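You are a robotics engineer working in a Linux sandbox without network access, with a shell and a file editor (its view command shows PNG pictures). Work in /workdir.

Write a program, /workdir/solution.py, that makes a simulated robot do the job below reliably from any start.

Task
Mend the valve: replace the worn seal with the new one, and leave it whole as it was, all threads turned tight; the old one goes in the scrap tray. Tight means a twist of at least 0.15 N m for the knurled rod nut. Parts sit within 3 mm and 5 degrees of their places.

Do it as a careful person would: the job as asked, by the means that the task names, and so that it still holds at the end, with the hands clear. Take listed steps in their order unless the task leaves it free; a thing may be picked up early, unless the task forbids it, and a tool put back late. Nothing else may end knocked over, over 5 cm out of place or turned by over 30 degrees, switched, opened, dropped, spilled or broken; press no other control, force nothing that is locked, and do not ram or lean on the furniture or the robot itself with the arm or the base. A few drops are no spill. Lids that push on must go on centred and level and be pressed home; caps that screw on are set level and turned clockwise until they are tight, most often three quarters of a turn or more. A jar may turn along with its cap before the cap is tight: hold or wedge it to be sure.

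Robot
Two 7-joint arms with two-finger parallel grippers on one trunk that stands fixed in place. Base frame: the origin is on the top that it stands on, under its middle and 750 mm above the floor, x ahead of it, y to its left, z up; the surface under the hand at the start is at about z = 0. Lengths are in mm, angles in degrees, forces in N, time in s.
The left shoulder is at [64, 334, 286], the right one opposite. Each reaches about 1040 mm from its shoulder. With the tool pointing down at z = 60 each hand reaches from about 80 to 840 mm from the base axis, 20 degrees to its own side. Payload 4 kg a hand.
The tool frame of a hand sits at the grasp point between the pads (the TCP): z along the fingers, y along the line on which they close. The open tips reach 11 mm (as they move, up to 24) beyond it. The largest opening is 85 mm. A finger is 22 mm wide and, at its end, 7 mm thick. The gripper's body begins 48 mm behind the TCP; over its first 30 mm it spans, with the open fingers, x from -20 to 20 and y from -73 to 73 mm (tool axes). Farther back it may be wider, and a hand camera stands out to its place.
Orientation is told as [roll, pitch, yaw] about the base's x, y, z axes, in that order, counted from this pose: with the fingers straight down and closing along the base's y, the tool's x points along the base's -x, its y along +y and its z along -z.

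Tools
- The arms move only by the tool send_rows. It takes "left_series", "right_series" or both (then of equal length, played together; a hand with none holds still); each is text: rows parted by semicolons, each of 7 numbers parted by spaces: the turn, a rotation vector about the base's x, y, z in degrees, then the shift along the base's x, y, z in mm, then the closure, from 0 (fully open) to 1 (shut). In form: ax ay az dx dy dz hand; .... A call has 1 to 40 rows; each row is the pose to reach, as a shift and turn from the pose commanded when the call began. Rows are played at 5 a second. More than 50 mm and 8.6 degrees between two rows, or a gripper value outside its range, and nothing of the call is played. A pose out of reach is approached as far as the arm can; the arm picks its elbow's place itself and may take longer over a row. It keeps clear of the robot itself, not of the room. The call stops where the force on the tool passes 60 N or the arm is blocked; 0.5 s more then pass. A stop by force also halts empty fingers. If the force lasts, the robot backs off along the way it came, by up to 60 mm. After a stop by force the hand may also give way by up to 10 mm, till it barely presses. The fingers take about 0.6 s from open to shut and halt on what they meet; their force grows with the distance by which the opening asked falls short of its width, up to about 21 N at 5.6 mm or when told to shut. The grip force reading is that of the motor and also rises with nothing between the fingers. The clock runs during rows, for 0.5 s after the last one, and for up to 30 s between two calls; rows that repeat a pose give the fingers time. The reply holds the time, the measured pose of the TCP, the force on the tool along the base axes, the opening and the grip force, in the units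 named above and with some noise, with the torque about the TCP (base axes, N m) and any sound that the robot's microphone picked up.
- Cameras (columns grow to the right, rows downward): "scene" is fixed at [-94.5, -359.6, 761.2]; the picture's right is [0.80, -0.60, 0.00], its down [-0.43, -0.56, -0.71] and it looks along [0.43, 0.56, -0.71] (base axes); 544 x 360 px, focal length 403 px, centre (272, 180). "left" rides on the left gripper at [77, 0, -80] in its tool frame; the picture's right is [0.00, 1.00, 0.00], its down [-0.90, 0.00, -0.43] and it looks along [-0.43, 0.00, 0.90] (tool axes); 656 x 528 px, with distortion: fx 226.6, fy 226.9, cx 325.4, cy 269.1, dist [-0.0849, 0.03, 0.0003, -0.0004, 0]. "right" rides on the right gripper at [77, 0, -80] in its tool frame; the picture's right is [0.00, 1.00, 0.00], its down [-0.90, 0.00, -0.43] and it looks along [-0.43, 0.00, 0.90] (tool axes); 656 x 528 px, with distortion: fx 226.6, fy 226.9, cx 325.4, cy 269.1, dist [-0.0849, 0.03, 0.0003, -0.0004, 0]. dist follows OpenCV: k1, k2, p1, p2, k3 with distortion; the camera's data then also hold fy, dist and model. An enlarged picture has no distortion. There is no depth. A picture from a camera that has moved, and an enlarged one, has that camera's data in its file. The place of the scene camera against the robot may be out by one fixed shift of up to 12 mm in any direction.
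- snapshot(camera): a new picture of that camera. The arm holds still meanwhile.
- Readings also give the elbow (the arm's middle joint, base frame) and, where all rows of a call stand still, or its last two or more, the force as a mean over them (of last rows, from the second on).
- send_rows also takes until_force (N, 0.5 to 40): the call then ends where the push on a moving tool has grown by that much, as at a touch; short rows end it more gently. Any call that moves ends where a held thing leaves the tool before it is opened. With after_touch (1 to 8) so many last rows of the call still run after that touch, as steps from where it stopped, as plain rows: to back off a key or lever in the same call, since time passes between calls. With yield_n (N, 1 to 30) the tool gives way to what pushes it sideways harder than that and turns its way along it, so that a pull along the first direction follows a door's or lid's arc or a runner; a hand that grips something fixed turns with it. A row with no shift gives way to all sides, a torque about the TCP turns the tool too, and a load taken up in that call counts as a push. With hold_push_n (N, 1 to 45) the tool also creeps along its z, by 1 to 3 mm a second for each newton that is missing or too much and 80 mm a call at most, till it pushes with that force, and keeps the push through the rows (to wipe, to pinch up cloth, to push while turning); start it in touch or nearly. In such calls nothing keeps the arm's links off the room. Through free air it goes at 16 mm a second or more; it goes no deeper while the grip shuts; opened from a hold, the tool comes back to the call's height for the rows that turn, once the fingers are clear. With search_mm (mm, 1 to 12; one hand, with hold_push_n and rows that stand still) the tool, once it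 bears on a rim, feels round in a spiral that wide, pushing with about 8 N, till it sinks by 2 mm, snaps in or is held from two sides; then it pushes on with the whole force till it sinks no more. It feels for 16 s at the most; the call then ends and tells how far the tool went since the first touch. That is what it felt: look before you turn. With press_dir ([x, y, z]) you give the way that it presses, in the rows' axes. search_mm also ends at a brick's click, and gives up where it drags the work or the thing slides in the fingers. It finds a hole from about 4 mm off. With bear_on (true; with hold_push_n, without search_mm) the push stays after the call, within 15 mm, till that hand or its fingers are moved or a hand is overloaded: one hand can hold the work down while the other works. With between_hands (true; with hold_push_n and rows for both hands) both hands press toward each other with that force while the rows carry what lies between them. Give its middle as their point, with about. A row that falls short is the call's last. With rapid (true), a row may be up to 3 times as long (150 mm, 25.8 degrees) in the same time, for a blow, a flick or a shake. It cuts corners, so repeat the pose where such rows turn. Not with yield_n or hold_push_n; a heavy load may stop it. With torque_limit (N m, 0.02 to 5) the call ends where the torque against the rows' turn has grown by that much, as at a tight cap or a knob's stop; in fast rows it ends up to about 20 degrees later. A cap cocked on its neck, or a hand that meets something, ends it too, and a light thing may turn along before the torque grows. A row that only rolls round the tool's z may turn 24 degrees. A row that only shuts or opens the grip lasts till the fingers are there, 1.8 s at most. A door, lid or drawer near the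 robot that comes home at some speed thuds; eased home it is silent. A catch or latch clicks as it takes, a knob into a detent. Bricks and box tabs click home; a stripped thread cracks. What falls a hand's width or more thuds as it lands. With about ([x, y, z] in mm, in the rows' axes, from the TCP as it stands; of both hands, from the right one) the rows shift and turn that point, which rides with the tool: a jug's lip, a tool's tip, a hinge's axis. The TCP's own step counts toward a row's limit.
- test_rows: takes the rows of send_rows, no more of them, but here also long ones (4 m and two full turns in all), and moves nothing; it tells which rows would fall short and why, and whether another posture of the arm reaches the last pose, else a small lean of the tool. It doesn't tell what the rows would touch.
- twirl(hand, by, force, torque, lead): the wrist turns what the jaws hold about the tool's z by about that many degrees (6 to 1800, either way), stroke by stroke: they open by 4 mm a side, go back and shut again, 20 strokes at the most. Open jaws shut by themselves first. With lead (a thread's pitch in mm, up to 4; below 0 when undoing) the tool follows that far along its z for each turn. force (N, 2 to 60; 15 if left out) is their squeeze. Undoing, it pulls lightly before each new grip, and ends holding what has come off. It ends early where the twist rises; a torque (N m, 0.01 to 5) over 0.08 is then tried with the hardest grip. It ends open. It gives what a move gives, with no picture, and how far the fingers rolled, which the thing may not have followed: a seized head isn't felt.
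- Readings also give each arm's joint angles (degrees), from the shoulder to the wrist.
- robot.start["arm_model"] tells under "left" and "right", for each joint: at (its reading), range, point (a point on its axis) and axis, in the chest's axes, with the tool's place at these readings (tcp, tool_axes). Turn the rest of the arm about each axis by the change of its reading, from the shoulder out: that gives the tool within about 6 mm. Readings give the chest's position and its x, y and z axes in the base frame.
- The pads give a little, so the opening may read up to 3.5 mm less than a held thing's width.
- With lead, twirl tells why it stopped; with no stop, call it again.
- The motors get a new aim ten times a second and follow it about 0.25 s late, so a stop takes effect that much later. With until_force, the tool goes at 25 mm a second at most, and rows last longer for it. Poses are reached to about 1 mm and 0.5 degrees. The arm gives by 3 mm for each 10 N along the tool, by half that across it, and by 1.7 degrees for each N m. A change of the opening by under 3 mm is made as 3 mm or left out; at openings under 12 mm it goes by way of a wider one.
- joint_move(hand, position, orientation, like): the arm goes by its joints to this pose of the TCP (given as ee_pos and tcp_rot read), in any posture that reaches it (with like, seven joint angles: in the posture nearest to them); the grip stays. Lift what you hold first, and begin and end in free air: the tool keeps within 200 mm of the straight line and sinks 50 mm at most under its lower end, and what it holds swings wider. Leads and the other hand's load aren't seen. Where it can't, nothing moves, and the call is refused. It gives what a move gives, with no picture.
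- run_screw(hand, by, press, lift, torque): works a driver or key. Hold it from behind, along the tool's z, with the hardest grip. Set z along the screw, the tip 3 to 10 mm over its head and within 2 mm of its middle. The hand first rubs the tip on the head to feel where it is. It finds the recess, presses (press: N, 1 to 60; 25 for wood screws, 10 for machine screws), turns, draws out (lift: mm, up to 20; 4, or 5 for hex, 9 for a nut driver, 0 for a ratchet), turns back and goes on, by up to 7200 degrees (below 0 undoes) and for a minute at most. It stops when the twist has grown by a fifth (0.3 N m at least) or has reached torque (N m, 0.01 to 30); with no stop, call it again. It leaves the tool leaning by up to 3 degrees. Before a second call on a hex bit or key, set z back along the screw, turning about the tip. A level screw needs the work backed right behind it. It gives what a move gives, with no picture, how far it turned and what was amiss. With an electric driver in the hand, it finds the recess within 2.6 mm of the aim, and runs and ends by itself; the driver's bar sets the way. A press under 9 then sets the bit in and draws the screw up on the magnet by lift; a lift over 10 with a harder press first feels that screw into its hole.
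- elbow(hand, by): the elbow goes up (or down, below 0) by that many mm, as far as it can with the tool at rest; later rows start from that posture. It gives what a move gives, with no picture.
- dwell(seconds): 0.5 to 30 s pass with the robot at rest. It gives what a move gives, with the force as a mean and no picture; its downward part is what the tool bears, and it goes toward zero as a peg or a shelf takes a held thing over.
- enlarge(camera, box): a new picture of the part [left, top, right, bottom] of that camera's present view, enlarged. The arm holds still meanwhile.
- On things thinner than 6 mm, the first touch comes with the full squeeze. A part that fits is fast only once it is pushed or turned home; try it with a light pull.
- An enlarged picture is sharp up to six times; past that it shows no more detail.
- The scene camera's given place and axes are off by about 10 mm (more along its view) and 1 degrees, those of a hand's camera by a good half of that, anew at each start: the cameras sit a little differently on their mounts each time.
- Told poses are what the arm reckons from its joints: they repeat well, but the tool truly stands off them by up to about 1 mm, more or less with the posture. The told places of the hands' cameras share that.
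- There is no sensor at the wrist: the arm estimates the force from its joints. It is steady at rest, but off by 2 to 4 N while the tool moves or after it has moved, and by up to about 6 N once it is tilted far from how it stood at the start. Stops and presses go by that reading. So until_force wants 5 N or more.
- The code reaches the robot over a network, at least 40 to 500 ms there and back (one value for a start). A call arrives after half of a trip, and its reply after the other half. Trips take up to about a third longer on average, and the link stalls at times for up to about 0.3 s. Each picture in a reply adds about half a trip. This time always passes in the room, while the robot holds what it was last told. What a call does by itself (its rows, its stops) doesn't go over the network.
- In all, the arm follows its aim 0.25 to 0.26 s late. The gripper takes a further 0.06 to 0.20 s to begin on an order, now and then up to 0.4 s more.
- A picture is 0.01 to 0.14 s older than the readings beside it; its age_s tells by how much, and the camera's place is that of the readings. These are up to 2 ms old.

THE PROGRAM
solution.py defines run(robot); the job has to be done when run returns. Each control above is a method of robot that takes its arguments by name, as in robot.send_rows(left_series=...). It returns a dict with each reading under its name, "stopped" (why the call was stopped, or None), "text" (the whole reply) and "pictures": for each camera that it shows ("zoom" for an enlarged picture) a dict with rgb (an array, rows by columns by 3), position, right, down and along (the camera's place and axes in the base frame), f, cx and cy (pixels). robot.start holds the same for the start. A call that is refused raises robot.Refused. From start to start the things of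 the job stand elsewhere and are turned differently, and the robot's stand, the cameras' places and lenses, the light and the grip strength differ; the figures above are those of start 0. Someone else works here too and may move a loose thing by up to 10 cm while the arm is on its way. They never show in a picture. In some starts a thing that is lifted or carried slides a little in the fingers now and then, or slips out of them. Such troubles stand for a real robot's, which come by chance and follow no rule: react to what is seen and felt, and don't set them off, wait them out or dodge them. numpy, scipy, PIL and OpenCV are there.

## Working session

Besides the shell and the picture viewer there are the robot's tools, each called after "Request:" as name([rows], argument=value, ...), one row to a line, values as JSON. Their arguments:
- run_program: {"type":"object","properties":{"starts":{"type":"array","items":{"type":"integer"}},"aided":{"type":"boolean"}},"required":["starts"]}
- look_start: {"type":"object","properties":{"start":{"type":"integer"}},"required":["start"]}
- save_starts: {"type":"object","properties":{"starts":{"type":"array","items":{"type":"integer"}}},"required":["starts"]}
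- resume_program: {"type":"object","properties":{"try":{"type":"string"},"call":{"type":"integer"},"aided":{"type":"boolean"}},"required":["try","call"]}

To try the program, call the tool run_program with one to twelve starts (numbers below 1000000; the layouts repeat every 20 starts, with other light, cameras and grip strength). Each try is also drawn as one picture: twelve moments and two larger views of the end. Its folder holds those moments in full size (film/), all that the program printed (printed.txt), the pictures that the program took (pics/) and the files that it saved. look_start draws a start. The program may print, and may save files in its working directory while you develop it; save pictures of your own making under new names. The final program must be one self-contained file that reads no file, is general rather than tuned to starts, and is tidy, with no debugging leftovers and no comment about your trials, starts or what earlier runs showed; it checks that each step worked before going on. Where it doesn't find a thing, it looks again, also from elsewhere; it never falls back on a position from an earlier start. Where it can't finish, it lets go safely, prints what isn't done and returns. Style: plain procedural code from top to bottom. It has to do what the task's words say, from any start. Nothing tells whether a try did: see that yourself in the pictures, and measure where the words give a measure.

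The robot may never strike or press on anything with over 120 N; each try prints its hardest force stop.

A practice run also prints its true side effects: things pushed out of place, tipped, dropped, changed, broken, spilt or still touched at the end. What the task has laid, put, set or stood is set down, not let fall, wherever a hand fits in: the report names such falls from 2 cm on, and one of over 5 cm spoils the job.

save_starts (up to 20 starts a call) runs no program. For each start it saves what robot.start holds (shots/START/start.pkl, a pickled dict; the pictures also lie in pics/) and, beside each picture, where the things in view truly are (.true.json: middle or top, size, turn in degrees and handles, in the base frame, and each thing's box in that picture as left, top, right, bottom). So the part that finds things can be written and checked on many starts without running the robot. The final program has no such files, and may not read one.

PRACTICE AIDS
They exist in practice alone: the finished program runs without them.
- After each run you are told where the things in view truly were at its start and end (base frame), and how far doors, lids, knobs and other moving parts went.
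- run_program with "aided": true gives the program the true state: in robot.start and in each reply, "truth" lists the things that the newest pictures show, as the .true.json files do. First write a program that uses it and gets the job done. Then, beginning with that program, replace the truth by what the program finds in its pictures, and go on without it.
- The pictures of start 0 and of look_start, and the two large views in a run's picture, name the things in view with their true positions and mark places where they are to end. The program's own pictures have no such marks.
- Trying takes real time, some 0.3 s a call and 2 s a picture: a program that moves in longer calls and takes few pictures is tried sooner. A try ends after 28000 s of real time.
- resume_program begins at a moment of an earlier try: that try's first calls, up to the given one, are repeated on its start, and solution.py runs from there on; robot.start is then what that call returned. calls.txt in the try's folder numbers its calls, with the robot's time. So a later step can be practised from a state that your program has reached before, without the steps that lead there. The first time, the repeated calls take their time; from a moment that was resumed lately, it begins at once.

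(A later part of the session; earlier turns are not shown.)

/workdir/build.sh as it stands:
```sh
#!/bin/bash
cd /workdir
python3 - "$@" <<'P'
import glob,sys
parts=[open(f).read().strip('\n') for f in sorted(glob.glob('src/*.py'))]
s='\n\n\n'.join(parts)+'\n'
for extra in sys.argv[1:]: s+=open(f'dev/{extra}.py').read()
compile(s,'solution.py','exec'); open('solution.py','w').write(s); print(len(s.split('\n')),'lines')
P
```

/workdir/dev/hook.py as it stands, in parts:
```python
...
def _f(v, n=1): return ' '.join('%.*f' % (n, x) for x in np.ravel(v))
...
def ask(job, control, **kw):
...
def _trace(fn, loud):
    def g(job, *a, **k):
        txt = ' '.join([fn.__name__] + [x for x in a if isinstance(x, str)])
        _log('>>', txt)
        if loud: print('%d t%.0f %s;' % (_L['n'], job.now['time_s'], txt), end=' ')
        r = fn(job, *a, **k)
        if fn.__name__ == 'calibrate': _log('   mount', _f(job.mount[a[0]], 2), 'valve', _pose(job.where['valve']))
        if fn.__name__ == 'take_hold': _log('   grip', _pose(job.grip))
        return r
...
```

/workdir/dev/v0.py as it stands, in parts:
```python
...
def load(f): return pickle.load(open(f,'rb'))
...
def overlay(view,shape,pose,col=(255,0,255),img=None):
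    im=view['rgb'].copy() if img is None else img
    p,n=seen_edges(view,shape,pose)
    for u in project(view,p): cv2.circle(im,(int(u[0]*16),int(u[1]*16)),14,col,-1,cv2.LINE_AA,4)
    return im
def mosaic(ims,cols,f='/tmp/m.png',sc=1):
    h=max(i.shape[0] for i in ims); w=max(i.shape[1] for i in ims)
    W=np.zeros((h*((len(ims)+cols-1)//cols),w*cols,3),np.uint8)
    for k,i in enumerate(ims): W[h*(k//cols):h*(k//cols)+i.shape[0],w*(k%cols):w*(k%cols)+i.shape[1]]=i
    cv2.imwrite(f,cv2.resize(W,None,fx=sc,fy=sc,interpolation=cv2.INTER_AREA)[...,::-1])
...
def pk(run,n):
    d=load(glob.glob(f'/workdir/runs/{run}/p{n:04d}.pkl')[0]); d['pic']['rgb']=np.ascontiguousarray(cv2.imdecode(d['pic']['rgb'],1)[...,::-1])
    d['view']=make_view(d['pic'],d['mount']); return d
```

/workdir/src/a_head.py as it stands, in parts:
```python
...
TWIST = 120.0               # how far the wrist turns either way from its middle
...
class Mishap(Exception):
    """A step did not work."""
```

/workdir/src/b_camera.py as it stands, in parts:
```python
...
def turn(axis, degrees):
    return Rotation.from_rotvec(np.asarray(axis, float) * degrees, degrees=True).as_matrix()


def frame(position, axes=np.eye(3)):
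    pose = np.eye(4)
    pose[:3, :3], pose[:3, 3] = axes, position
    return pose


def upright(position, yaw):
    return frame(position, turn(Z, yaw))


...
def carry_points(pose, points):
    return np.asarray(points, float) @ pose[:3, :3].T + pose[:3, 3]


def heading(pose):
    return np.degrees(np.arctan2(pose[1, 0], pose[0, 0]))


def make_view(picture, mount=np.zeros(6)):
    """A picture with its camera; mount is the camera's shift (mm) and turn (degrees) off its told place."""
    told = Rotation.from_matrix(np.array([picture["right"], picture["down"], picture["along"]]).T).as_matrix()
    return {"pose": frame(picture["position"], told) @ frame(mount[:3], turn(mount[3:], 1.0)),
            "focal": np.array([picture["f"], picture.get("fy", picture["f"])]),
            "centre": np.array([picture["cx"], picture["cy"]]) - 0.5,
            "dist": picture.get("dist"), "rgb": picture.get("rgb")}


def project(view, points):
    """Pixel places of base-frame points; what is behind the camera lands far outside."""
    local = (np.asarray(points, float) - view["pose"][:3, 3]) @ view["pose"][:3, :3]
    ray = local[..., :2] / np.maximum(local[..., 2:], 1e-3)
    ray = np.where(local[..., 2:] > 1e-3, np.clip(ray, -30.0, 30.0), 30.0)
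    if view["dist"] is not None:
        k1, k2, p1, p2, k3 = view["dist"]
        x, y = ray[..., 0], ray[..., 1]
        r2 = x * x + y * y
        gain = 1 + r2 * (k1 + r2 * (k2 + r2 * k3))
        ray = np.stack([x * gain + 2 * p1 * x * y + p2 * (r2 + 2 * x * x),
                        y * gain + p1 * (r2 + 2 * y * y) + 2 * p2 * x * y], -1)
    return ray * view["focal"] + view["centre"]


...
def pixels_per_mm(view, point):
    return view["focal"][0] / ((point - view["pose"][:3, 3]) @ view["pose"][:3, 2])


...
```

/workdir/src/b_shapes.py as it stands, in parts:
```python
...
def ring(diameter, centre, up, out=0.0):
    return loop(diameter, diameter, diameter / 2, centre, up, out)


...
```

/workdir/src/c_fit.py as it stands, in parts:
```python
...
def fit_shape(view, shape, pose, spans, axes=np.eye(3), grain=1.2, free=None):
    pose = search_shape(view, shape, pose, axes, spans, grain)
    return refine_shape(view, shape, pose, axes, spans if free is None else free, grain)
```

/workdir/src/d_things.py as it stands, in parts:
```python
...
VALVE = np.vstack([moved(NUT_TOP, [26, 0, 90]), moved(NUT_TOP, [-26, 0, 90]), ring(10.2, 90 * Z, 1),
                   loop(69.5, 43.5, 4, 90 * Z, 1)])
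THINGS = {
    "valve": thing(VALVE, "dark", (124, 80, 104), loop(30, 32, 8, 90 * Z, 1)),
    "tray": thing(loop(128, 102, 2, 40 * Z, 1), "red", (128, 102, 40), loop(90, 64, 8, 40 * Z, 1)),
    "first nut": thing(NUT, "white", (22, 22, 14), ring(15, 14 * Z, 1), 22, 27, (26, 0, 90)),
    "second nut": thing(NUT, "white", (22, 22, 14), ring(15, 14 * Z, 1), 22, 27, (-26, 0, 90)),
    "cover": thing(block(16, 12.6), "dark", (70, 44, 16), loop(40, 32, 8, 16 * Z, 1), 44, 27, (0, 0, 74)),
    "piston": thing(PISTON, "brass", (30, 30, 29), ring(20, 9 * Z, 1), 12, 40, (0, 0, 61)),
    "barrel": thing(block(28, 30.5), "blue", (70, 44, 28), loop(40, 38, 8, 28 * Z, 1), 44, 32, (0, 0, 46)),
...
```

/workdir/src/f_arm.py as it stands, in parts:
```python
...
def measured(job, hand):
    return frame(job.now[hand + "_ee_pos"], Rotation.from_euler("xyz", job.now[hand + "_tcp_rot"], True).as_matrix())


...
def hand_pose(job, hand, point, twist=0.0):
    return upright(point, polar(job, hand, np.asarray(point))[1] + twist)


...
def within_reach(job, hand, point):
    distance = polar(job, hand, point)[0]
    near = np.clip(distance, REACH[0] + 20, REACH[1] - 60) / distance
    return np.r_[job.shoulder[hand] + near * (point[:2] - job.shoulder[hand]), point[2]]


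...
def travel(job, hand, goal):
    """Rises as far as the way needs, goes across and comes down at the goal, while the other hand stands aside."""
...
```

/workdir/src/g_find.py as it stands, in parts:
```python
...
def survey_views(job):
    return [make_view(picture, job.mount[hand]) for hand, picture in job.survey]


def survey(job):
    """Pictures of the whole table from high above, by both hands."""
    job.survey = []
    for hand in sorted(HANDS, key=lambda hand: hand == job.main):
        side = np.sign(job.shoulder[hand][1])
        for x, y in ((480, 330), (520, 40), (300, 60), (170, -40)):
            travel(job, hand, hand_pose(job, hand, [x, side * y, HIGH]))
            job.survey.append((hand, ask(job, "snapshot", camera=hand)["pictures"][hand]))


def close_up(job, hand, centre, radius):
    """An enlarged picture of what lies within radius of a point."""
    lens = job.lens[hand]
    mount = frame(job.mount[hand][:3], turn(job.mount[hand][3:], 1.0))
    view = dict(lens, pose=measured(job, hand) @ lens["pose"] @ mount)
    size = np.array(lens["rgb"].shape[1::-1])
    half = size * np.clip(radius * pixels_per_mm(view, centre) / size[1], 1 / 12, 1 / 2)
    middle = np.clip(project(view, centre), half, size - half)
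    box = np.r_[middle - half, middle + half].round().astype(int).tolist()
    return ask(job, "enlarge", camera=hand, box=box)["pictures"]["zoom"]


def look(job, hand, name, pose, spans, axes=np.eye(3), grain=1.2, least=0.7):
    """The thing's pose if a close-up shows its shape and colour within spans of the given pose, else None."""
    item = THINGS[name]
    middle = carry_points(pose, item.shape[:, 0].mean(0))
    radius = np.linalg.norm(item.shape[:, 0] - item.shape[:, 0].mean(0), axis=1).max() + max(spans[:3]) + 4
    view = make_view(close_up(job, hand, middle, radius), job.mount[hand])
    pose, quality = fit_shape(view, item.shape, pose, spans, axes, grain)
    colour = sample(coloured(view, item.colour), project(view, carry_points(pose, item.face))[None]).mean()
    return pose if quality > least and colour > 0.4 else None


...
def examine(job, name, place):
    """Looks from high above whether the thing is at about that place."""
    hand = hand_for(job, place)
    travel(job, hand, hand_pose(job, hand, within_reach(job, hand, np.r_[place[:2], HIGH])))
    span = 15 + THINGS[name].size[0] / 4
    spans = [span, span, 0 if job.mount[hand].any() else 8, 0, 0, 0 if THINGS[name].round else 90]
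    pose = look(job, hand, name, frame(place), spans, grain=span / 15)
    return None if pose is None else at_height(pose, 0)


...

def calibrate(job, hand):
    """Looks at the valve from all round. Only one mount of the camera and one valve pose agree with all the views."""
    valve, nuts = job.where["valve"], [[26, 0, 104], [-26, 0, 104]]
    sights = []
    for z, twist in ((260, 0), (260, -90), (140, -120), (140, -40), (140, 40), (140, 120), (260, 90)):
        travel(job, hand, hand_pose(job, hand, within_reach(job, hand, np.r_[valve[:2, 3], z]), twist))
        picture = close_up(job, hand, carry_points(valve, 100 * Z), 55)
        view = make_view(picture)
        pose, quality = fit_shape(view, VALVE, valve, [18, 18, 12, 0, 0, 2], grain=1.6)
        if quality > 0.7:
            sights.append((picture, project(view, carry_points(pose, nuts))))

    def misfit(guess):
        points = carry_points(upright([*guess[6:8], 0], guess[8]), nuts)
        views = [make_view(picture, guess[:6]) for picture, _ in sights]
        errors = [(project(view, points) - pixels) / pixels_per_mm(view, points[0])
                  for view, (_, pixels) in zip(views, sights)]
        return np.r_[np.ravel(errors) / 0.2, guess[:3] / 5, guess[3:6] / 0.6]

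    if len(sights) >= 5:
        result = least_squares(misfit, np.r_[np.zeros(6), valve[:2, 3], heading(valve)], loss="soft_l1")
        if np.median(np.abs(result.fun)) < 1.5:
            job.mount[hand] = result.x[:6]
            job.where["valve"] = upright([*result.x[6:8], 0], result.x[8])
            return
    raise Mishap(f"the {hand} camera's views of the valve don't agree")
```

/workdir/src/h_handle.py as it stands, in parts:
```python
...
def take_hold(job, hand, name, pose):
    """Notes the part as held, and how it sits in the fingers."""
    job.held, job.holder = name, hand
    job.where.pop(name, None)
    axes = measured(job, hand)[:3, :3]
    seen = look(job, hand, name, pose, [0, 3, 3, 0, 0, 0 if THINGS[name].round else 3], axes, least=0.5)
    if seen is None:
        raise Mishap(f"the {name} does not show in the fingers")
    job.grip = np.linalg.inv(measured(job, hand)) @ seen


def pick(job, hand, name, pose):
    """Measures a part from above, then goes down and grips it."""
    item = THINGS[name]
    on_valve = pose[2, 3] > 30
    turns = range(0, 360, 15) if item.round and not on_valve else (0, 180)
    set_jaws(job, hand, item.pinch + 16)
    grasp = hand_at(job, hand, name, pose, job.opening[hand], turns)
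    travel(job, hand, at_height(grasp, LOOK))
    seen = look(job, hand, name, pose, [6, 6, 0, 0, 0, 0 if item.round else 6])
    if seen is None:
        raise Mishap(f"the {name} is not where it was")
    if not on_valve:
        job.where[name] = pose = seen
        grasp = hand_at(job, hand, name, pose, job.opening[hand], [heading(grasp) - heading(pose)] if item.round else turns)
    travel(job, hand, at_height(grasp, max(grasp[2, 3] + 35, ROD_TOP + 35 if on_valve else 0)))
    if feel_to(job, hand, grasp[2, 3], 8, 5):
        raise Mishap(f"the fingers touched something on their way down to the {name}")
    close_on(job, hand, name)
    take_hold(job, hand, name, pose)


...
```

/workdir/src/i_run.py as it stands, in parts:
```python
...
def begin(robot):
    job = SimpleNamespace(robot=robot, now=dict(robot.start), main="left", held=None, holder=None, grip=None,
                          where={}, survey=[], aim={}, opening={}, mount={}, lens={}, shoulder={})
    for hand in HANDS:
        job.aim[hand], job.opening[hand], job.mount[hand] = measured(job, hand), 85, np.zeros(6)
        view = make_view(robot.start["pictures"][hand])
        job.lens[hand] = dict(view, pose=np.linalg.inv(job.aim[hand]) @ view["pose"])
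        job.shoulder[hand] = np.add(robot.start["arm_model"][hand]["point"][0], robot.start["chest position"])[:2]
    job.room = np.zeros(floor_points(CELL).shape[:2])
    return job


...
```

```bash
cd /workdir; sed -n '80,112p;125,141p;186,216p;317,334p' runs/011_start0/log.txt | grep -v -E 'enlarge|look' | cut -c1-150;  grep -h -E 'mount|  grip' runs/011_start[12]/log.txt
```

```text
60 send l t131 | 245.1 65.4 400.7 | 0.1 0.0 -145.1 F -0.6 -1.8 0.3 Tz -0.21 w 85.0 0.0 q 58 4 -0 -90
61 join l t136 | 369.8 500.1 399.9 | 0.3 -0.1 -151.3 F -0.2 -0.2 0.6 Tz 0.01 w 85.0 0.1 q -26 4 -1 1
62 send r t141 | 238.7 72.0 400.1 | -0.2 -0.1 -114.2 F 0.6 -0.9 -0.6 Tz 0.08 w 85.0 0.1 q 42 -39 13 -12
63 send r t143 | 239.2 71.4 259.9 | -0.1 0.0 -113.8 F 0.0 1.4 0.0 Tz 0.12 w 85.0 0.0 q 39 -39 16 -15
     fit 239.23 71.78 0.00 y-90.1 t0.0 -> 237.78 64.21 -3.92 y-90.8 t0.0 q0.91
65 send r t147 | 239.1 71.7 259.8 | -0.2 -0.2 156.2 F 1.8 0.1 -1.0 Tz 0.08 w 85.0 0.0 q 53 -18 7 -96
     fit 239.23 71.78 0.00 y-90.1 t0.0 -> 235.10 74.45 -3.47 y-90.8 t0.0 q0.89
67 send r t150 | 239.5 71.6 260.1 | 0.0 0.1 126.0 F 0.0 0.7 -0.6 Tz 0.04 w 85.0 0.1 q 58 -11 4 -124
68 send r t152 | 238.7 71.6 142.5 | 0.1 0.2 126.1 F -1.0 -0.5 -0.2 Tz 0.16 w 85.0 0.1 q 58 -11 7 -127
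69 send r until_=10 t153 | 238.7 71.6 140.2 | 0.1 0.2 126.1 F -0.1 -1.2 0.4 Tz 0.17 w 85.0 0.0 q 58 -11 7 -127
     fit 239.23 71.78 0.00 y-90.1 t0.0 -> 236.90 76.76 -4.31 y-90.9 t0.0 q0.85
71 send r t155 | 238.8 72.0 143.3 | 0.0 0.1 126.1 F -0.9 -1.8 -1.7 Tz -0.02 w 85.0 0.1 q 58 -11 7 -127
72 send r t158 | 239.5 71.7 142.4 | 0.1 0.2 -154.1 F -1.6 -1.2 -1.4 Tz -0.02 w 85.0 0.1 q 44 -33 22 -60
73 send r until_=10 t159 | 239.2 71.7 140.2 | 0.1 0.2 -154.1 F -1.7 -1.6 -0.3 Tz 0.16 w 85.0 0.0 q 44 -32 22 -60
     fit 239.23 71.78 0.00 y-90.1 t0.0 -> 234.37 66.93 -5.09 y-90.4 t0.0 q0.80
75 send r t162 | 239.0 71.7 143.0 | 0.1 0.2 -154.2 F -1.6 -0.8 -1.4 Tz 0.05 w 85.0 0.1 q 44 -33 22 -60
76 send r t165 | 239.0 71.6 143.0 | 0.1 0.0 -74.2 F -1.9 -0.5 -0.3 Tz 0.08 w 85.0 0.0 q 32 -53 37 6
77 send r until_=10 t166 | 239.2 71.5 139.9 | 0.1 0.0 -74.3 F -0.6 -0.8 0.0 Tz 0.12 w 85.0 0.0 q 32 -53 37 6
     fit 239.23 71.78 0.00 y-90.1 t0.0 -> 244.10 62.52 -4.97 y-90.9 t0.0 q0.81
79 send r t168 | 239.9 72.2 143.2 | 0.1 0.0 -74.3 F -0.3 -1.6 -1.2 Tz 0.1 w 85.0 0.0 q 32 -53 37 6
80 send r t171 | 239.5 71.4 143.3 | 0.2 0.0 5.8 F 0.2 -0.9 -1.1 Tz 0.05 w 85.0 0.1 q 25 -72 52 74
81 send r until_=10 t172 | 239.7 71.4 139.9 | 0.1 0.0 5.8 F -0.3 -1.6 -1.0 Tz 0.17 w 85.0 0.1 q 25 -72 52 73
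     fit 239.23 71.78 0.00 y-90.1 t0.0 -> 250.21 71.40 -5.17 y-90.6 t0.0 q0.83
83 send r t175 | 239.3 71.8 260.1 | 0.2 0.0 5.8 F -1.2 -0.5 -2.3 Tz -0.05 w 85.0 0.0 q 23 -80 42 81
84 send r t177 | 239.2 71.8 259.8 | 0.0 -0.1 -24.2 F -0.3 -0.4 -0.6 Tz 0.06 w 85.0 0.1 q 25 -72 36 56
     fit 239.23 71.78 0.00 y-90.1 t0.0 -> 248.62 66.71 -4.84 y-90.8 t0.0 q0.84
91 send r t190 | 260.7 201.8 400.1 | -0.1 0.0 -110.7 F -1.3 -1.6 -1.2 Tz -0.04 w 30.8 0.0 q 58 -48 35 -12
92 send r t194 | 241.2 44.1 400.3 | -0.2 0.0 124.3 F 0.3 0.0 0.1 Tz 0.15 w 30.8 0.0 q 42 -31 8 -128
93 send r t197 | 241.3 44.9 149.6 | -0.1 0.0 124.4 F 0.4 -1.5 0.2 Tz 0.11 w 30.8 0.1 q 45 -27 16 -135
     fit 241.29 44.61 93.00 y-90.9 t0.0 -> 241.29 44.61 89.76 y-90.9 t0.0 q0.72
95 send r until_=8 t199 | 241.5 44.5 116.8 | -0.2 0.0 124.4 F 0.0 -1.2 0.7 Tz 0.1 w 30.8 0.1 q 46 -25 18 -137
96 send r t201 | 241.5 44.5 117.0 | -0.2 0.0 124.4 F -0.1 -1.5 1.8 Tz 0.04 w 21.4 21.0 q 46 -25 18 -137
97 send r t206 | 239.6 45.3 117.8 | 0.3 0.1 4.9 F -4.6 -0.6 0.7 Tz 0.08 w 21.4 20.3 q 20 -83 63 63
     fit 241.29 44.61 90.43 y-90.9 t0.0 -> 241.29 44.61 91.19 y-90.9 t0.0 q0.72
99 send r t208 | 239.5 45.3 117.8 | 0.3 0.2 5.2 F -0.6 -1.4 0.0 Tz 0.13 w 30.8 0.1 q 20 -83 63 64
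100 send r t213 | 241.6 44.5 117.7 | 0.0 -0.1 124.2 F 0.0 -0.5 -1.2 Tz 0.1 w 30.8 0.1 q 49 -21 15 -134
101 send r t214 | 241.6 44.4 117.7 | 0.0 -0.1 124.2 F -0.4 -0.9 -1.3 Tz 0.07 w 21.8 20.4 q 49 -21 15 -134
102 send r t219 | 239.1 45.4 118.2 | 0.3 0.1 4.5 F -4.9 0.7 -0.3 Tz 0.01 w 21.8 20.7 q 21 -80 61 64
134 send r t302 | 239.8 45.6 122.4 | 0.4 0.3 4.6 F -3.0 3.6 -9.0 Tz 0.05 w 21.4 21.1 q 21 -74 56 69
135 send r t302 | 239.8 45.6 122.4 | 0.4 0.2 4.6 F -3.5 1.8 -1.9 Tz 0.05 w 21.4 19.7 q 21 -74 56 69
136 send r t304 | 241.6 44.4 122.9 | 0.1 -0.1 4.1 F -0.8 -0.5 -2.2 Tz 0.09 w 30.8 0.1 q 22 -74 56 68
137 send r t309 | 241.7 44.4 121.9 | 0.0 -0.1 124.2 F 0.1 -0.4 -1.8 Tz 0.16 w 30.8 0.1 q 54 -14 9 -128
138 send r t310 | 241.7 44.4 121.9 | 0.1 -0.1 124.3 F -0.1 -0.8 -1.8 Tz 0.17 w 21.4 20.6 q 54 -14 9 -128
139 send r t315 | 239.3 45.6 123.1 | 0.2 0.4 4.8 F -5.1 1.6 0.0 Tz 0.1 w 21.4 21.1 q 22 -74 55 70
     fit 241.29 44.61 96.15 y-90.9 t0.0 -> 241.29 44.61 96.43 y-90.9 t0.0 q0.77
141 send r t317 | 239.3 45.6 123.1 | 0.1 0.4 4.7 F -5.2 3.6 -6.8 Tz 0.06 w 21.4 20.8 q 22 -74 55 70
142 send r t317 | 239.3 45.7 123.1 | 0.1 0.3 4.7 F -4.1 0.6 0.0 Tz 0.08 w 21.4 20.6 q 22 -74 55 69
143 send r t319 | 239.3 45.7 123.1 | 0.1 0.3 4.9 F 0.3 0.5 -0.1 Tz 0.09 w 30.8 0.1 q 22 -74 55 70
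144 send r t324 | 241.7 44.8 123.3 | -0.1 -0.3 124.0 F -0.1 -0.5 -0.9 Tz 0.11 w 30.8 0.0 q 58 -8 5 -125
145 send r t326 | 241.4 44.7 123.2 | 0.0 -0.3 124.1 F -0.9 -0.7 -1.0 Tz 0.12 w 21.8 20.6 q 58 -8 5 -125
146 send r t331 | 239.9 45.3 124.1 | 0.3 0.0 4.6 F -4.2 1.6 -1.0 Tz 0.18 w 21.8 20.5 q 22 -71 53 71
     fit 241.29 44.61 97.09 y-90.9 t0.0 -> 241.29 44.61 97.14 y-90.9 t0.0 q0.69
148 send r t332 | 241.4 44.0 127.3 | 0.1 -0.2 4.1 F -2.2 0.1 -1.7 Tz 0.04 w 21.8 20.6 q 22 -71 53 71
>> take_hold right first nut
     fit 241.29 44.61 100.64 y-90.9 t0.0 -> 241.42 42.59 102.17 y-90.9 t0.0 q0.70
   grip -0.16 -1.45 -25.12 y-95.0 t0.2
>> park right
150 send r t333 | 241.6 44.8 146.7 | 0.1 -0.2 4.1 F 0.8 0.5 -1.2 Tz -0.02 w 21.8 21.2 q 21 -73 50 73
151 send r t335 | 149.8 109.8 146.1 | 0.0 0.2 -11.4 F -0.8 -1.1 -0.6 Tz 0.13 w 21.8 20.4 q 40 -66 47 49
152 send r t336 | 150.2 110.2 44.6 | 0.0 -0.1 -11.4 F -0.1 -1.2 0.0 Tz 0.18 w 21.8 20.5 q 45 -56 57 42
153 send r until_=6 t340 | 150.1 110.0 27.5 | 0.0 0.0 -11.4 F -0.2 -1.9 -0.6 Tz 0.22 w 21.8 20.7 q 46 -55 59 40 stopped in row 15 (right hand): the fo
154 send r t342 | 150.1 110.0 27.4 | 0.0 0.0 -11.4 F 0.0 -1.8 -0.8 Tz 0.21 w 32.0 0.0 q 46 -55 59 40
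155 send r t343 | 150.2 109.7 67.8 | 0.0 0.0 -11.5 F -0.9 -0.3 -2.2 Tz 0.02 w 32.0 0.0 q 44 -58 54 44
223 send r t510 | 242.1 70.4 150.0 | 0.0 -0.2 -91.2 F -0.5 0.2 -1.5 Tz 0.07 w 60.1 0.2 q 51 -21 13 11
224 send r t511 | 241.2 70.5 143.1 | 0.1 -0.2 -90.7 F -0.2 0.4 -0.2 Tz 0.14 w 60.1 0.0 q 51 -21 14 11
225 send r until_=10 t512 | 241.8 70.6 136.3 | 0.0 -0.2 -90.7 F -0.3 -0.3 0.6 Tz 0.24 w 60.1 0.0 q 51 -21 14 11
226 send r until_=8 t514 | 241.5 70.7 101.0 | 0.0 -0.2 -90.7 F 0.9 0.8 -0.3 Tz 0.24 w 60.1 0.0 q 52 -20 16 9
227 send r t516 | 241.0 70.6 100.8 | 0.2 0.1 -90.7 F -1.7 -1.5 -0.7 Tz 0.2 w 44.1 20.8 q 52 -20 16 9
>> take_hold right cover
     fit 241.69 70.61 74.00 y-90.9 t0.0 -> 241.99 70.61 73.52 y-91.0 t0.0 q0.80
   grip 0.03 0.90 -27.28 y-0.3 t0.2
229 send r until_=40 t519 | 241.6 70.4 141.8 | 0.1 0.2 -90.7 F 0.1 -1.5 -2.9 Tz -0.04 w 44.1 20.5 q 51 -21 14 11
>> park right
230 send r t520 | 241.6 70.4 146.1 | 0.2 0.2 -90.7 F -0.4 -1.0 -2.7 Tz 0.02 w 44.1 20.8 q 51 -21 14 11
231 send r t522 | 339.5 269.9 146.0 | -0.2 0.2 -115.0 F -1.7 -1.3 -0.4 Tz 0.08 w 44.1 20.6 q 61 -12 10 -4
232 send r t524 | 340.3 269.5 45.1 | -0.2 0.2 -115.0 F 0.3 0.2 -2.1 Tz 0.12 w 44.1 20.4 q 60 -12 11 -5
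233 send r until_=6 t528 | 340.3 271.0 27.2 | -0.2 0.2 -115.0 F 0.0 -0.8 0.0 Tz 0.15 w 44.1 20.7 q 60 -12 11 -5 stopped in row 16 (right hand): the fo
234 send r t529 | 340.4 270.9 27.2 | -0.2 0.2 -115.0 F 0.1 -0.7 -0.3 Tz 0.13 w 53.4 0.1 q 60 -12 11 -5
235 send r t530 | 340.0 269.8 67.3 | -0.2 0.2 -115.0 F -2.0 0.1 0.3 Tz 0.14 w 53.4 0.1 q 60 -12 11 -5
   mount 4.52 -0.12 -6.99 0.06 0.50 0.03 valve 240.11 71.80 0.00 y-89.2 t0.0
   mount -0.41 -1.08 11.21 0.01 -0.01 0.06 valve 240.71 71.46 0.00 y-90.0 t0.0
   grip 0.52 -0.82 -26.16 y-94.3 t0.1
   grip 0.32 -0.70 -25.68 y-97.2 t0.2
   grip -0.16 0.90 -26.98 y-0.1 t0.1
   mount 3.19 2.53 5.32 -0.58 -0.02 -0.09 valve 379.27 13.49 0.00 y44.4 t0.0
   mount -6.43 -0.16 -8.43 -0.53 -0.28 -0.06 valve 380.76 13.10 0.00 y45.3 t0.0
   grip -0.38 0.57 -28.07 y146.7 t0.1
   grip -0.43 -0.07 -27.80 y153.2 t0.1
   grip 0.22 0.10 -26.69 y-179.8 t0.1
```

```bash
cd /workdir; cat > /tmp/a.py <<'E'
exec(open('/workdir/dev/v0.py').read())
import re
ims=[]
L=open('runs/011_start0/log.txt').read().split('\n')
for i,l in enumerate(L):
    if l.startswith('>> take_hold'):
        n=int(L[i+1].split()[0]); name=l.split('right ')[1]; d=pk('011_start0',n)
        m=re.search(r'-> (\S+) (\S+) (\S+) y(\S+)',L[i+2]); P=upright([float(m[k]) for k in (1,2,3)],float(m[4]))
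        im=overlay(d['view'],THINGS[name].shape,P)
        w=THINGS[name].pinch/2
        for y in(-w,0,w):
            for x in (-11,11):
                u=project(d['view'],carry_points(d['pose'],[[x,y,-22],[x,y,10]])).astype(int); cv2.line(im,tuple(u[0]),tuple(u[1]),(0,255,255),1)
        ims.append(im); print(n,name,(np.linalg.inv(d['pose'])@d['view']['pose'])[:3,3].round(2))
mosaic(ims,2)
E
python3 /tmp/a.py
```

```text
149 first nut [-84.48  -2.63  84.97]
212 second nut [-84.13  -2.49  84.96]
228 cover [-84.19  -0.38  85.08]
245 piston [-83.97  -0.2   85.01]
```

View /tmp/m.png

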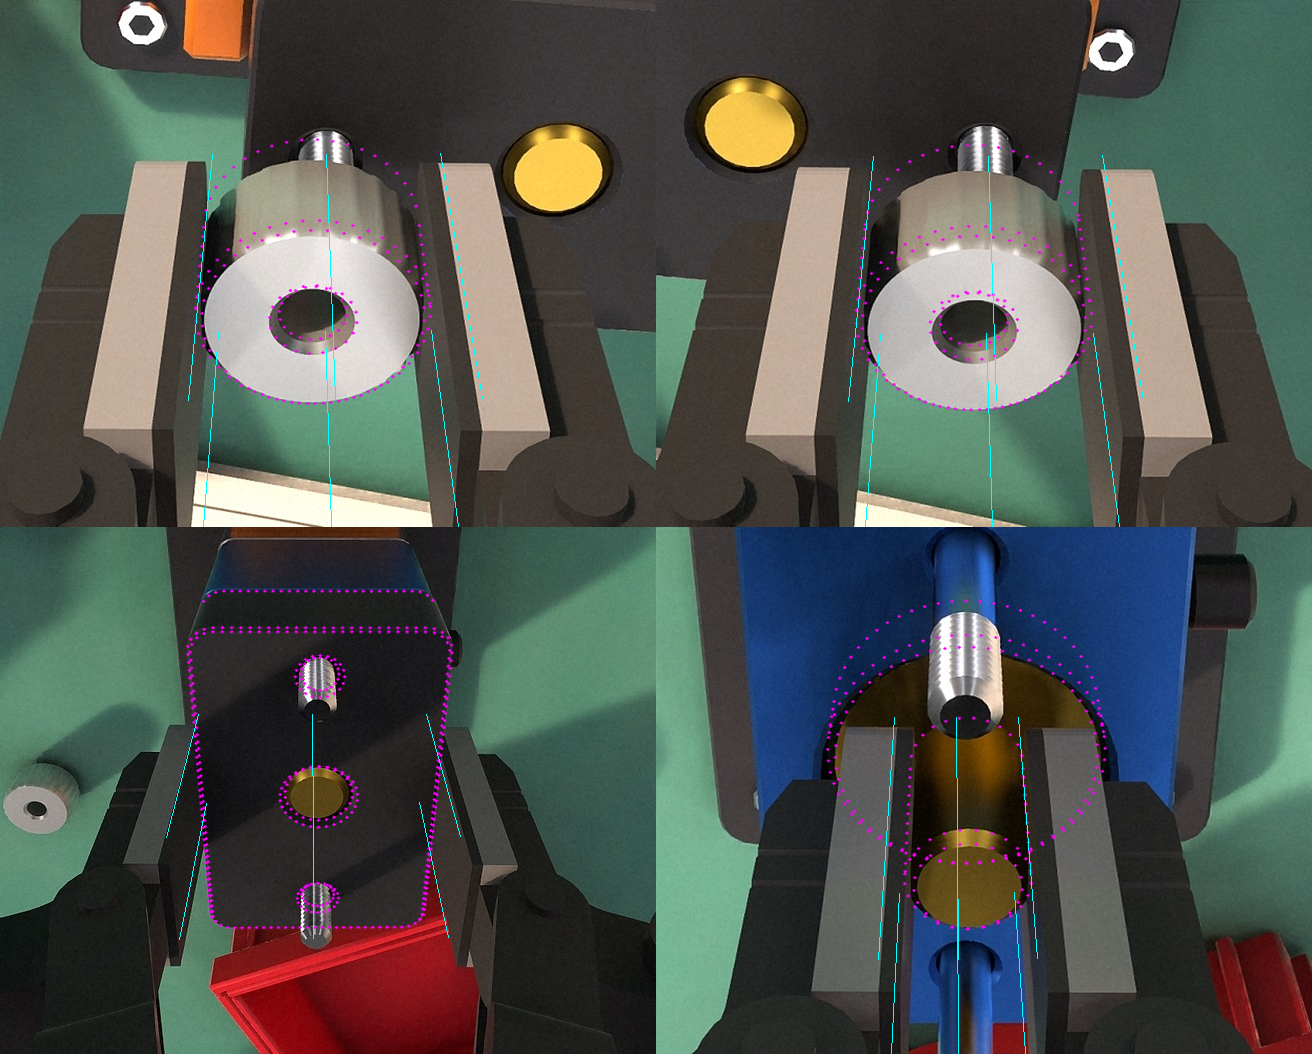

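```bash
cd /workdir; cat > /tmp/a.py <<'E'
exec(open('/workdir/dev/v0.py').read())
for run in ('011_start0','011_start2'):
  for f in sorted(glob.glob(f'runs/{run}/p0*.pkl'))[:(34 if run=='011_start0' else 26)]:
    d=load(f); v=make_view(d['pic']); T=np.linalg.inv(d['pose'])@v['pose']
    r=Rotation.from_matrix(T[:3,:3]@(np.array([[0,.902,.4315],[1,0,0],[0,.4315,-.902]])).T).as_rotvec(degrees=True)
    if 'dist' not in d['pic'] : print(run[-1],f[-8:-4],d['hand'][0],d['pose'][:3,3].round(),round(heading(d['pose'])),T[:3,3].round(2),r.round(2))
E
python3 /tmp/a.py; cat start0/pics/000_right.json | head -30 | tr -d '\n ' 
```

```text
0 0027 l [245.  80. 400.] 126 [-76.49   0.74  80.  ] [-0.04  0.14 -0.01]
0 0029 l [ 280. -104.  400.] 117 [-77.09   0.32  79.83] [-0.03  0.08 -0.01]
0 0033 r [268. 200. 400.] -111 [-75.86   1.27  81.53] [ 0.07  0.19 -0.07]
0 0038 l [245.  66. 260.] 125 [-76.69   0.67  80.14] [-0.03  0.11  0.03]
0 0040 l [245.  66. 260.] 35 [-7.782e+01  4.000e-02  8.014e+01] [-0.05  0.04  0.01]
0 0044 l [245.  65. 140.] 5 [-77.67  -0.12  79.84] [ 0.    0.05 -0.03]
0 0048 l [245.  66. 140.] 85 [-77.26   0.49  79.9 ] [-0.08  0.07 -0.05]
0 0052 l [246.  66. 140.] 165 [-76.42   0.47  79.73] [-0.03  0.16 -0.03]
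0 0056 l [245.  66. 140.] -115 [-76.25   0.11  80.07] [ 0.01  0.15 -0.02]
0 0059 l [245.  66. 260.] -145 [-76.17   0.22  80.  ] [ 0.02  0.17 -0.04]
0 0064 r [239.  71. 260.] -114 [-76.2   0.9  80.8] [ 0.08  0.15 -0.02]
0 0066 r [239.  72. 260.] 156 [-78.07   0.68  80.58] [-0.04  0.16 -0.05]
0 0070 r [239.  72. 140.] 126 [-78.53   0.27  80.33] [-0.1   0.06 -0.06]
0 0074 r [239.  72. 140.] -154 [-77.4    1.57  80.83] [ 0.01  0.11 -0.07]
0 0078 r [239.  72. 140.] -74 [-75.43   0.46  80.7 ] [0.04 0.07 0.01]
0 0082 r [240.  71. 140.] 6 [-76.23  -1.26  80.7 ] [ 0.09  0.06 -0.07]
0 0085 r [239.  72. 260.] -24 [-75.81  -1.03  80.63] [ 0.04 -0.01  0.01]
0 0088 r [ 284. -100.  400.] -134 [-76.36   1.23  80.57] [0.06 0.15 0.05]
0 0090 r [260. 202. 400.] -111 [-75.87   1.28  80.43] [ 0.09  0.16 -0.01]
0 0094 r [241.  45. 150.] 124 [-78.49   0.28  80.6 ] [-0.13  0.1  -0.05]
0 0098 r [240.  45. 118.] 5 [-76.07  -1.4   80.78] [0.07 0.05 0.02]
0 0103 r [239.  45. 118.] 4 [-76.1   -1.22  80.67] [0.04 0.06 0.  ]
0 0108 r [240.  46. 119.] 5 [-76.37  -1.43  80.61] [ 0.09 -0.01 -0.  ]
0 0113 r [240.  45. 120.] 5 [-76.14  -1.35  80.51] [ 0.05 -0.02 -0.  ]
0 0118 r [240.  45. 120.] 4 [-76.35  -1.37  80.81] [ 0.08  0.01 -0.01]
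0 0123 r [240.  46. 121.] 4 [-76.22  -1.41  80.98] [0.06 0.07 0.  ]
2 0026 l [392.   8. 400.] 136 [-76.67  -0.33  79.87] [-0.05  0.15 -0.06]
2 0028 l [580. 204. 400.] 166 [-76.9   -0.53  79.63] [-0.03  0.17 -0.09]
2 0030 l [ 228. -243.  399.] 106 [-76.25  -0.65  80.  ] [-0.01  0.16 -0.  ]
2 0035 r [375.   6. 259.] -133 [-76.24  -1.37  80.47] [ 0.02  0.09 -0.03]
2 0037 r [375.   7. 260.] 137 [-75.97   0.55  80.9 ] [0.01 0.09 0.08]
2 0041 r [375.   7. 140.] 107 [-75.74   1.28  80.63] [-0.01  0.11  0.  ]
2 0045 r [375.   7. 140.] -173 [-75.83  -0.54  80.9 ] [ 0.05  0.17 -0.06]
2 0049 r [375.   7. 140.] -93 [-77.28  -1.34  80.67] [ 0.05  0.   -0.02]
2 0053 r [375.   6. 140.] -13 [-7.844e+01  1.000e-02  8.070e+01] [-0.01  0.1  -0.05]
2 0056 r [375.   6. 260.] -43 [-78.48  -0.86  80.93] [-0.05  0.01  0.04]
2 0061 l [379.  14. 260.] 135 [-76.87  -0.81  80.2 ] [0.02 0.2  0.04]
2 0063 l [380.  13. 260.] 45 [-76.51   0.41  79.67] [-0.1   0.09  0.03]
2 0067 l [380.  13. 140.] 15 [-76.58   0.73  79.77] [-0.06  0.02 -0.01]
2 0071 l [380.  13. 140.] 95 [-76.42  -0.46  79.63] [-0.02  0.14 -0.06]
2 0075 l [379.  14. 140.] 175 [-76.92  -0.5   80.1 ] [0.09 0.14 0.  ]
2 0078 l [379.  13. 140.] -105 [-77.74   0.38  80.  ] [ 0.01  0.02 -0.04]
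2 0081 l [379.  13. 260.] -135 [-77.43  -0.38  79.7 ] [0.02 0.09 0.06]
2 0084 l [581. 195. 400.] 165 [-77.3   -0.77  79.74] [-0.01  0.08  0.03]
{"position":[374.8,-92.7,362.1],"right":[0.003,1.0,0.002],"down":[0.9019,-0.0036,0.4318],"along":[0.4318,0.0004,-0.9019],"f":226.6,"cx":325.4,"cy":269.1,"fy":226.9,"dist":[-0.0849,0.03,0.0003,-0.0004,0],"model":"radial","age_s":0.035}
```

```bash
cd /workdir; cat > /tmp/a.py <<'E'
exec(open('/workdir/dev/v0.py').read())
import re
NOM=frame([-77,0,80],Rotation.from_matrix(np.array([[0,.902,.4315],[1,0,0],[0,.4315,-.902]])).as_matrix())
nuts=[[26,0,104],[-26,0,104]]
for run in ('011_start0','011_start1','011_start2'):
  L=open(f'runs/{run}/log.txt').read().split('>> calibrate')[1:]
  for part in L:
    part=part.split('   mount')[0]; ns=[int(x) for x in re.findall(r'\n(\d+) enlarge',part)]
    S=[]
    for n in ns:
        d=pk(run,n); v=make_view(d['pic']); V=d['where']['valve']
        P,q=fit_shape(v,VALVE,V,[18,18,12,0,0,2],grain=1.6)
        S.append((v,d['pose'],project(v,carry_points(P,nuts))))
    for mode in (0,1):
        def mis(g):
            pts=carry_points(upright([*g[6:8],0],g[8]),nuts); M=frame(g[:3],turn(g[3:6],1))
            vs=[dict(v,pose=(v['pose'] if mode==0 else H@NOM)@M) for v,H,_ in S]
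            return np.r_[np.ravel([(project(v,pts)-s[2])/pixels_per_mm(v,pts[0]) for v,s in zip(vs,S)])/0.2,g[:3]/5,g[3:6]/0.6]
        r=least_squares(mis,np.r_[np.zeros(6),V[:2,3],heading(V)])
        print(run,part.split()[0],mode,r.x.round(2),'rms',(np.std(r.fun[:-6])*0.2).round(2),'max',(np.abs(r.fun[:-6]).max()*0.2).round(2))
E
python3 /tmp/a.py
```

```text
011_start0 left 0 [-1.2000e+00  1.9800e+00  7.6000e-01 -9.4000e-01  3.6000e-01  1.9000e-01
  2.3925e+02  7.1780e+01 -9.0080e+01] rms 0.14 max 0.26
011_start0 left 1 [-1.0300e+00  1.9400e+00  9.7000e-01 -8.7000e-01  3.3000e-01  2.1000e-01
  2.3959e+02  7.2130e+01 -9.0090e+01] rms 0.1 max 0.25
011_start0 right 0 [-1.1000e+00 -5.6700e+00 -7.6000e+00 -1.4000e-01  4.2000e-01  1.9000e-01
  2.4169e+02  7.0600e+01 -9.0890e+01] rms 0.12 max 0.25
011_start0 right 1 [-8.4000e-01 -5.3000e+00 -8.2100e+00 -4.0000e-02  3.2000e-01  1.6000e-01
  2.4065e+02  7.1810e+01 -9.0860e+01] rms 0.14 max 0.39
011_start1 left 0 [ 4.520e+00 -1.800e-01 -7.030e+00  5.000e-02  5.000e-01  3.000e-02
  2.401e+02  7.179e+01 -8.917e+01] rms 0.15 max 0.31
011_start1 left 1 [ 4.5300e+00 -1.0000e-02 -6.9200e+00  2.2000e-01  5.4000e-01  1.6000e-01
  2.4024e+02  7.2000e+01 -8.9370e+01] rms 0.12 max 0.24
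011_start1 right 0 [-4.0000e-01 -1.0500e+00  1.1170e+01  2.0000e-02 -1.0000e-02  7.0000e-02
  2.4071e+02  7.1470e+01 -9.0020e+01] rms 0.09 max 0.19
011_start1 right 1 [-5.8000e-01 -6.6000e-01  1.0690e+01  1.2000e-01  6.0000e-02 -7.0000e-02
  2.3968e+02  7.2110e+01 -8.9980e+01] rms 0.14 max 0.27
011_start2 right 0 [ 3.1900e+00  2.5200e+00  5.2100e+00 -5.8000e-01 -1.0000e-02 -1.0000e-01
  3.7928e+02  1.3500e+01  4.4400e+01] rms 0.07 max 0.21
011_start2 right 1 [ 3.3700e+00  2.9300e+00  4.4700e+00 -4.7000e-01 -9.0000e-02 -1.2000e-01
  3.8064e+02  1.3220e+01  4.4420e+01] rms 0.16 max 0.39
011_start2 left 0 [-6.3600e+00 -2.0000e-01 -8.5100e+00 -5.4000e-01 -3.0000e-01 -3.0000e-02
  3.8076e+02  1.3100e+01  4.5290e+01] rms 0.15 max 0.31
011_start2 left 1 [-6.100e+00  9.000e-02 -8.450e+00 -3.600e-01 -3.700e-01 -7.000e-02
  3.804e+02  1.268e+01  4.528e+01] rms 0.1 max 0.23
```

```bash
cd /workdir
python3 - <<'E'
import re
def sub(p,a,b,n=1):
    s=open(p).read(); assert a in s,(p,a); open(p,'w').write(s.replace(a,b) if n==0 else s.replace(a,b,n))
def cut(p,a,b,new):
    s=open(p).read(); i=s.index(a); j=s.index(b,i) if b else len(s); open(p,'w').write(s[:i]+new+s[j:])
cut('src/b_camera.py','def make_view','def project','''def make_view(picture, pose):
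    """A picture with its lens, taken by a camera at that pose."""
    return {"pose": pose, "rgb": picture["rgb"], "dist": picture.get("dist"),
            "focal": np.array([picture["f"], picture.get("fy", picture["f"])]),
            "centre": np.array([picture["cx"], picture["cy"]]) - 0.5}


''')
p='src/g_find.py'
sub(p,'make_view(picture, job.mount[hand]) for hand, picture in job.survey','make_view(picture, pose @ job.mount[hand]) for hand, pose, picture in job.survey')
sub(p,'job.survey.append((hand, ask(','job.survey.append((hand, measured(job, hand), ask(')
cut(p,'    lens = job.lens[hand]','    half =','''    view = make_view(job.robot.start["pictures"][hand], measured(job, hand) @ job.mount[hand])
    size = np.array(view["rgb"].shape[1::-1])
''')
sub(p,'    return ask(job, "enlarge", camera=hand, box=box)["pictures"]["zoom"]','    return make_view(ask(job, "enlarge", camera=hand, box=box)["pictures"]["zoom"], view["pose"])')
sub(p,'view = make_view(close_up(job, hand, middle, radius), job.mount[hand])','view = close_up(job, hand, middle, radius)')
sub(p,'0 if job.mount[hand].any() else 8','0 if hand in job.calibrated else 8')
cut(p,'def calibrate',None,'''def calibrate(job, hand):
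    """Looks at the valve from all round. Only one mount of the camera and one valve pose agree with all the views."""
    valve, nuts = job.where["valve"], [[26, 0, 104], [-26, 0, 104]]
    sights = []
    for offset, twist in (((0, 60, 260), 0), ((0, -60, 260), 0), ((50, 0, 260), -90), ((0, 0, 146), -TWIST),
                          ((0, 0, 146), -40), ((0, 0, 146), 40), ((0, 0, 146), TWIST), ((0, 0, 260), 90)):
        point = carry_points(hand_pose(job, hand, valve[:3, 3], twist), offset)
        travel(job, hand, hand_pose(job, hand, within_reach(job, hand, point), twist))
        view = close_up(job, hand, carry_points(valve, 100 * Z), 55)
        pose, quality = fit_shape(view, VALVE, valve, [20, 20, 14, 0, 0, 2], grain=1.8)
        if quality > 0.7:
            sights.append((view, project(view, carry_points(pose, nuts))))

    def misfit(guess):
        points, change = carry_points(upright([*guess[6:8], 0], guess[8]), nuts), frame(guess[:3], turn(guess[3:6], 1.0))
        errors = [(project(dict(view, pose=view["pose"] @ change), points) - pixels) / pixels_per_mm(view, points[0])
                  for view, pixels in sights]
        return np.r_[np.ravel(errors) / 0.2, guess[:3] / 5, guess[3:6] / 0.6]

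    if len(sights) >= 6:
        result = least_squares(misfit, np.r_[np.zeros(6), valve[:2, 3], heading(valve)], loss="soft_l1")
        if np.median(np.abs(result.fun)) < 1.5:
            job.mount[hand] = job.mount[hand] @ frame(result.x[:3], turn(result.x[3:6], 1.0))
            job.where["valve"] = upright([*result.x[6:8], 0], result.x[8])
            job.calibrated.add(hand)
            return
    raise Mishap(f"the {hand} camera's views of the valve don't agree")
''')
p='src/i_run.py'
sub(p,'mount={}, lens={}, shoulder={})','mount={}, shoulder={}, calibrated=set())')
cut(p,'        job.aim[hand], job.opening','        job.shoulder[hand]','''        picture = robot.start["pictures"][hand]
        axes = Rotation.from_matrix(np.array([picture["right"], picture["down"], picture["along"]]).T).as_matrix()
        job.aim[hand], job.opening[hand] = measured(job, hand), 85
        job.mount[hand] = np.linalg.inv(job.aim[hand]) @ frame(picture["position"], axes)
''')
sub('src/d_things.py','ring(20, 9 * Z, 1), 12','ring(6, 29 * Z, 1), 12')
sub('src/h_handle.py','least=0.5','least=0.4',0)
sub('src/h_handle.py','0 if item.round else 6])','0 if item.round else 6], least=0.5 if on_valve else 0.7)')
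sub('dev/hook.py',"_f(job.mount[a[0]], 2)","_f(job.mount[a[0]][:3, 3], 2)")
sub('dev/v0.py',"make_view(d['pic'],d['mount'])","make_view(d['pic'],d['pose']@d['mount'])")
E
cat > dev/ed.py <<'E'
def sub(p,a,b,n=1):
    p='/workdir/'+p; s=open(p).read(); assert a in s,(p,a); open(p,'w').write(s.replace(a,b) if n==0 else s.replace(a,b,n))
def cut(p,a,b,new):
    p='/workdir/'+p; s=open(p).read(); i=s.index(a); j=s.index(b,i) if b else len(s); open(p,'w').write(s[:i]+new+s[j:])
E
./build.sh hook; du -sh runs/011_start0
```

```text
930 lines
38M	runs/011_start0
```

Request:
run_program(starts=[0,3,5], aided=true)

```text
start 0: the program ran to its end; ended at 572 s after 258 calls; force stops 0; side effects: none; picture: runs/012_start0/film.png
truly, at the start (base frame, mm): new seal middle [262.0, 207.0, 7.0], turned 9.0 degrees; air barrel middle [240.0, 72.0, 60.0], turned -90.0 degrees; brass piston middle [240.0, 72.0, 76.0], turned -90.0 degrees; end cover middle [240.0, 72.0, 82.0], turned -90.0 degrees; knurled rod nut middle [240.0, 98.0, 97.0], turned -90.0 degrees; knurled rod nut middle [240.0, 46.0, 97.0], turned -90.0 degrees; scrap tray top [279.0, -92.0, 4.0], turned -66.0 degrees; valve leaflet middle [507.0, 203.0, 133.0], turned -100.0 degrees; scrap tray middle [279.0, -92.0, 20.0], turned -66.0 degrees; parts box middle [690.0, 542.0, 23.0], turned -97.0 degrees; supply carton middle [665.0, -408.0, 55.0], turned -87.0 degrees
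truly, at the end (base frame, mm): new seal middle [262.0, 207.0, 7.0], turned 9.0 degrees; air barrel middle [230.0, 353.0, 16.0], turned -158.0 degrees; brass piston middle [149.0, -70.0, 15.0], turned -169.0 degrees; end cover middle [329.0, 270.0, 8.0], turned -114.0 degrees; knurled rod nut middle [149.0, 100.0, 7.0], turned 127.0 degrees; knurled rod nut middle [149.0, -1.0, 7.0], turned -56.0 degrees; worn seal middle [240.0, 72.0, 49.0], turned -90.0 degrees; scrap tray top [279.0, -92.0, 4.0], turned -66.0 degrees; valve leaflet middle [507.0, 203.0, 133.0], turned -100.0 degrees; scrap tray middle [279.0, -92.0, 20.0], turned -66.0 degrees
[call 258] EXC Mishap('the right hand stopped: stopped in row 11 (right hand): the held thing left the tool; the commanded pose is now the measured one')
END calls 258 t 571.9 main right

start 3: the program ran to its end; ended at 700 s after 309 calls; force stops 0; side effects: gv seal is still touched; picture: runs/012_start3/film.png
truly, at the start (base frame, mm): new seal middle [75.0, 95.0, 7.0], turned -88.0 degrees; air barrel middle [190.0, 72.0, 60.0], turned -90.0 degrees; brass piston middle [190.0, 72.0, 76.0], turned -90.0 degrees; end cover middle [190.0, 72.0, 82.0], turned -90.0 degrees; knurled rod nut middle [190.0, 98.0, 97.0], turned -90.0 degrees; knurled rod nut middle [190.0, 46.0, 97.0], turned -90.0 degrees; scrap tray top [182.0, -119.0, 4.0], turned -89.0 degrees; valve leaflet middle [463.0, -19.0, 133.0], turned -91.0 degrees; scrap tray middle [182.0, -119.0, 20.0], turned -89.0 degrees
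truly, at the end (base frame, mm): new seal middle [76.0, 95.0, 7.0], turned -88.0 degrees; air barrel middle [280.0, -240.0, 14.0], turned -69.0 degrees; brass piston middle [300.0, -120.0, 15.0], turned -152.0 degrees; end cover middle [330.0, 260.0, 8.0], turned -105.0 degrees; knurled rod nut middle [290.0, -50.0, 7.0], turned -59.0 degrees; knurled rod nut middle [280.0, 150.0, 7.0], turned 146.0 degrees; worn seal middle [184.0, -119.0, 11.0], turned 2.0 degrees; scrap tray top [182.0, -119.0, 4.0], turned -89.0 degrees; scrap tray middle [182.0, -119.0, 20.0], turned -89.0 degrees; valve leaflet middle [463.0, -19.0, 133.0], turned -91.0 degrees
[call 309] EXC Mishap('there is no free place for the new seal')
END calls 309 t 699.5 main left

start 5: the program ran to its end; ended at 965 s after 415 calls; force stops 0; side effects: gv nut1 is still touched; picture: runs/012_start5/film.png
truly, at the start (base frame, mm): new seal middle [183.0, -4.0, 7.0], turned 74.0 degrees; air barrel middle [240.0, 122.0, 60.0], turned -90.0 degrees; brass piston middle [240.0, 122.0, 76.0], turned -90.0 degrees; end cover middle [240.0, 122.0, 82.0], turned -90.0 degrees; knurled rod nut middle [240.0, 148.0, 97.0], turned -90.0 degrees; knurled rod nut middle [240.0, 96.0, 97.0], turned -90.0 degrees; scrap tray top [310.0, -143.0, 4.0], turned -85.0 degrees; scrap tray middle [310.0, -143.0, 20.0], turned -85.0 degrees; valve leaflet middle [572.0, 174.0, 133.0], turned -95.0 degrees
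truly, at the end (base frame, mm): new seal middle [240.0, 122.0, 49.0], turned 59.0 degrees; air barrel middle [240.0, 122.0, 60.0], turned -90.0 degrees; end cover middle [240.0, 122.0, 82.0], turned -90.0 degrees; knurled rod nut middle [330.0, 160.0, 7.0], turned -40.0 degrees; knurled rod nut middle [240.0, 96.0, 97.0], turned 118.0 degrees; worn seal middle [312.0, -143.0, 11.0], turned -176.0 degrees; scrap tray top [310.0, -143.0, 4.0], turned -85.0 degrees; valve leaflet middle [572.0, 174.0, 133.0], turned -95.0 degrees; scrap tray middle [310.0, -143.0, 20.0], turned -85.0 degrees
[call 415] EXC Mishap('the second nut does not show in the fingers')
END calls 415 t 964.2 main right
```

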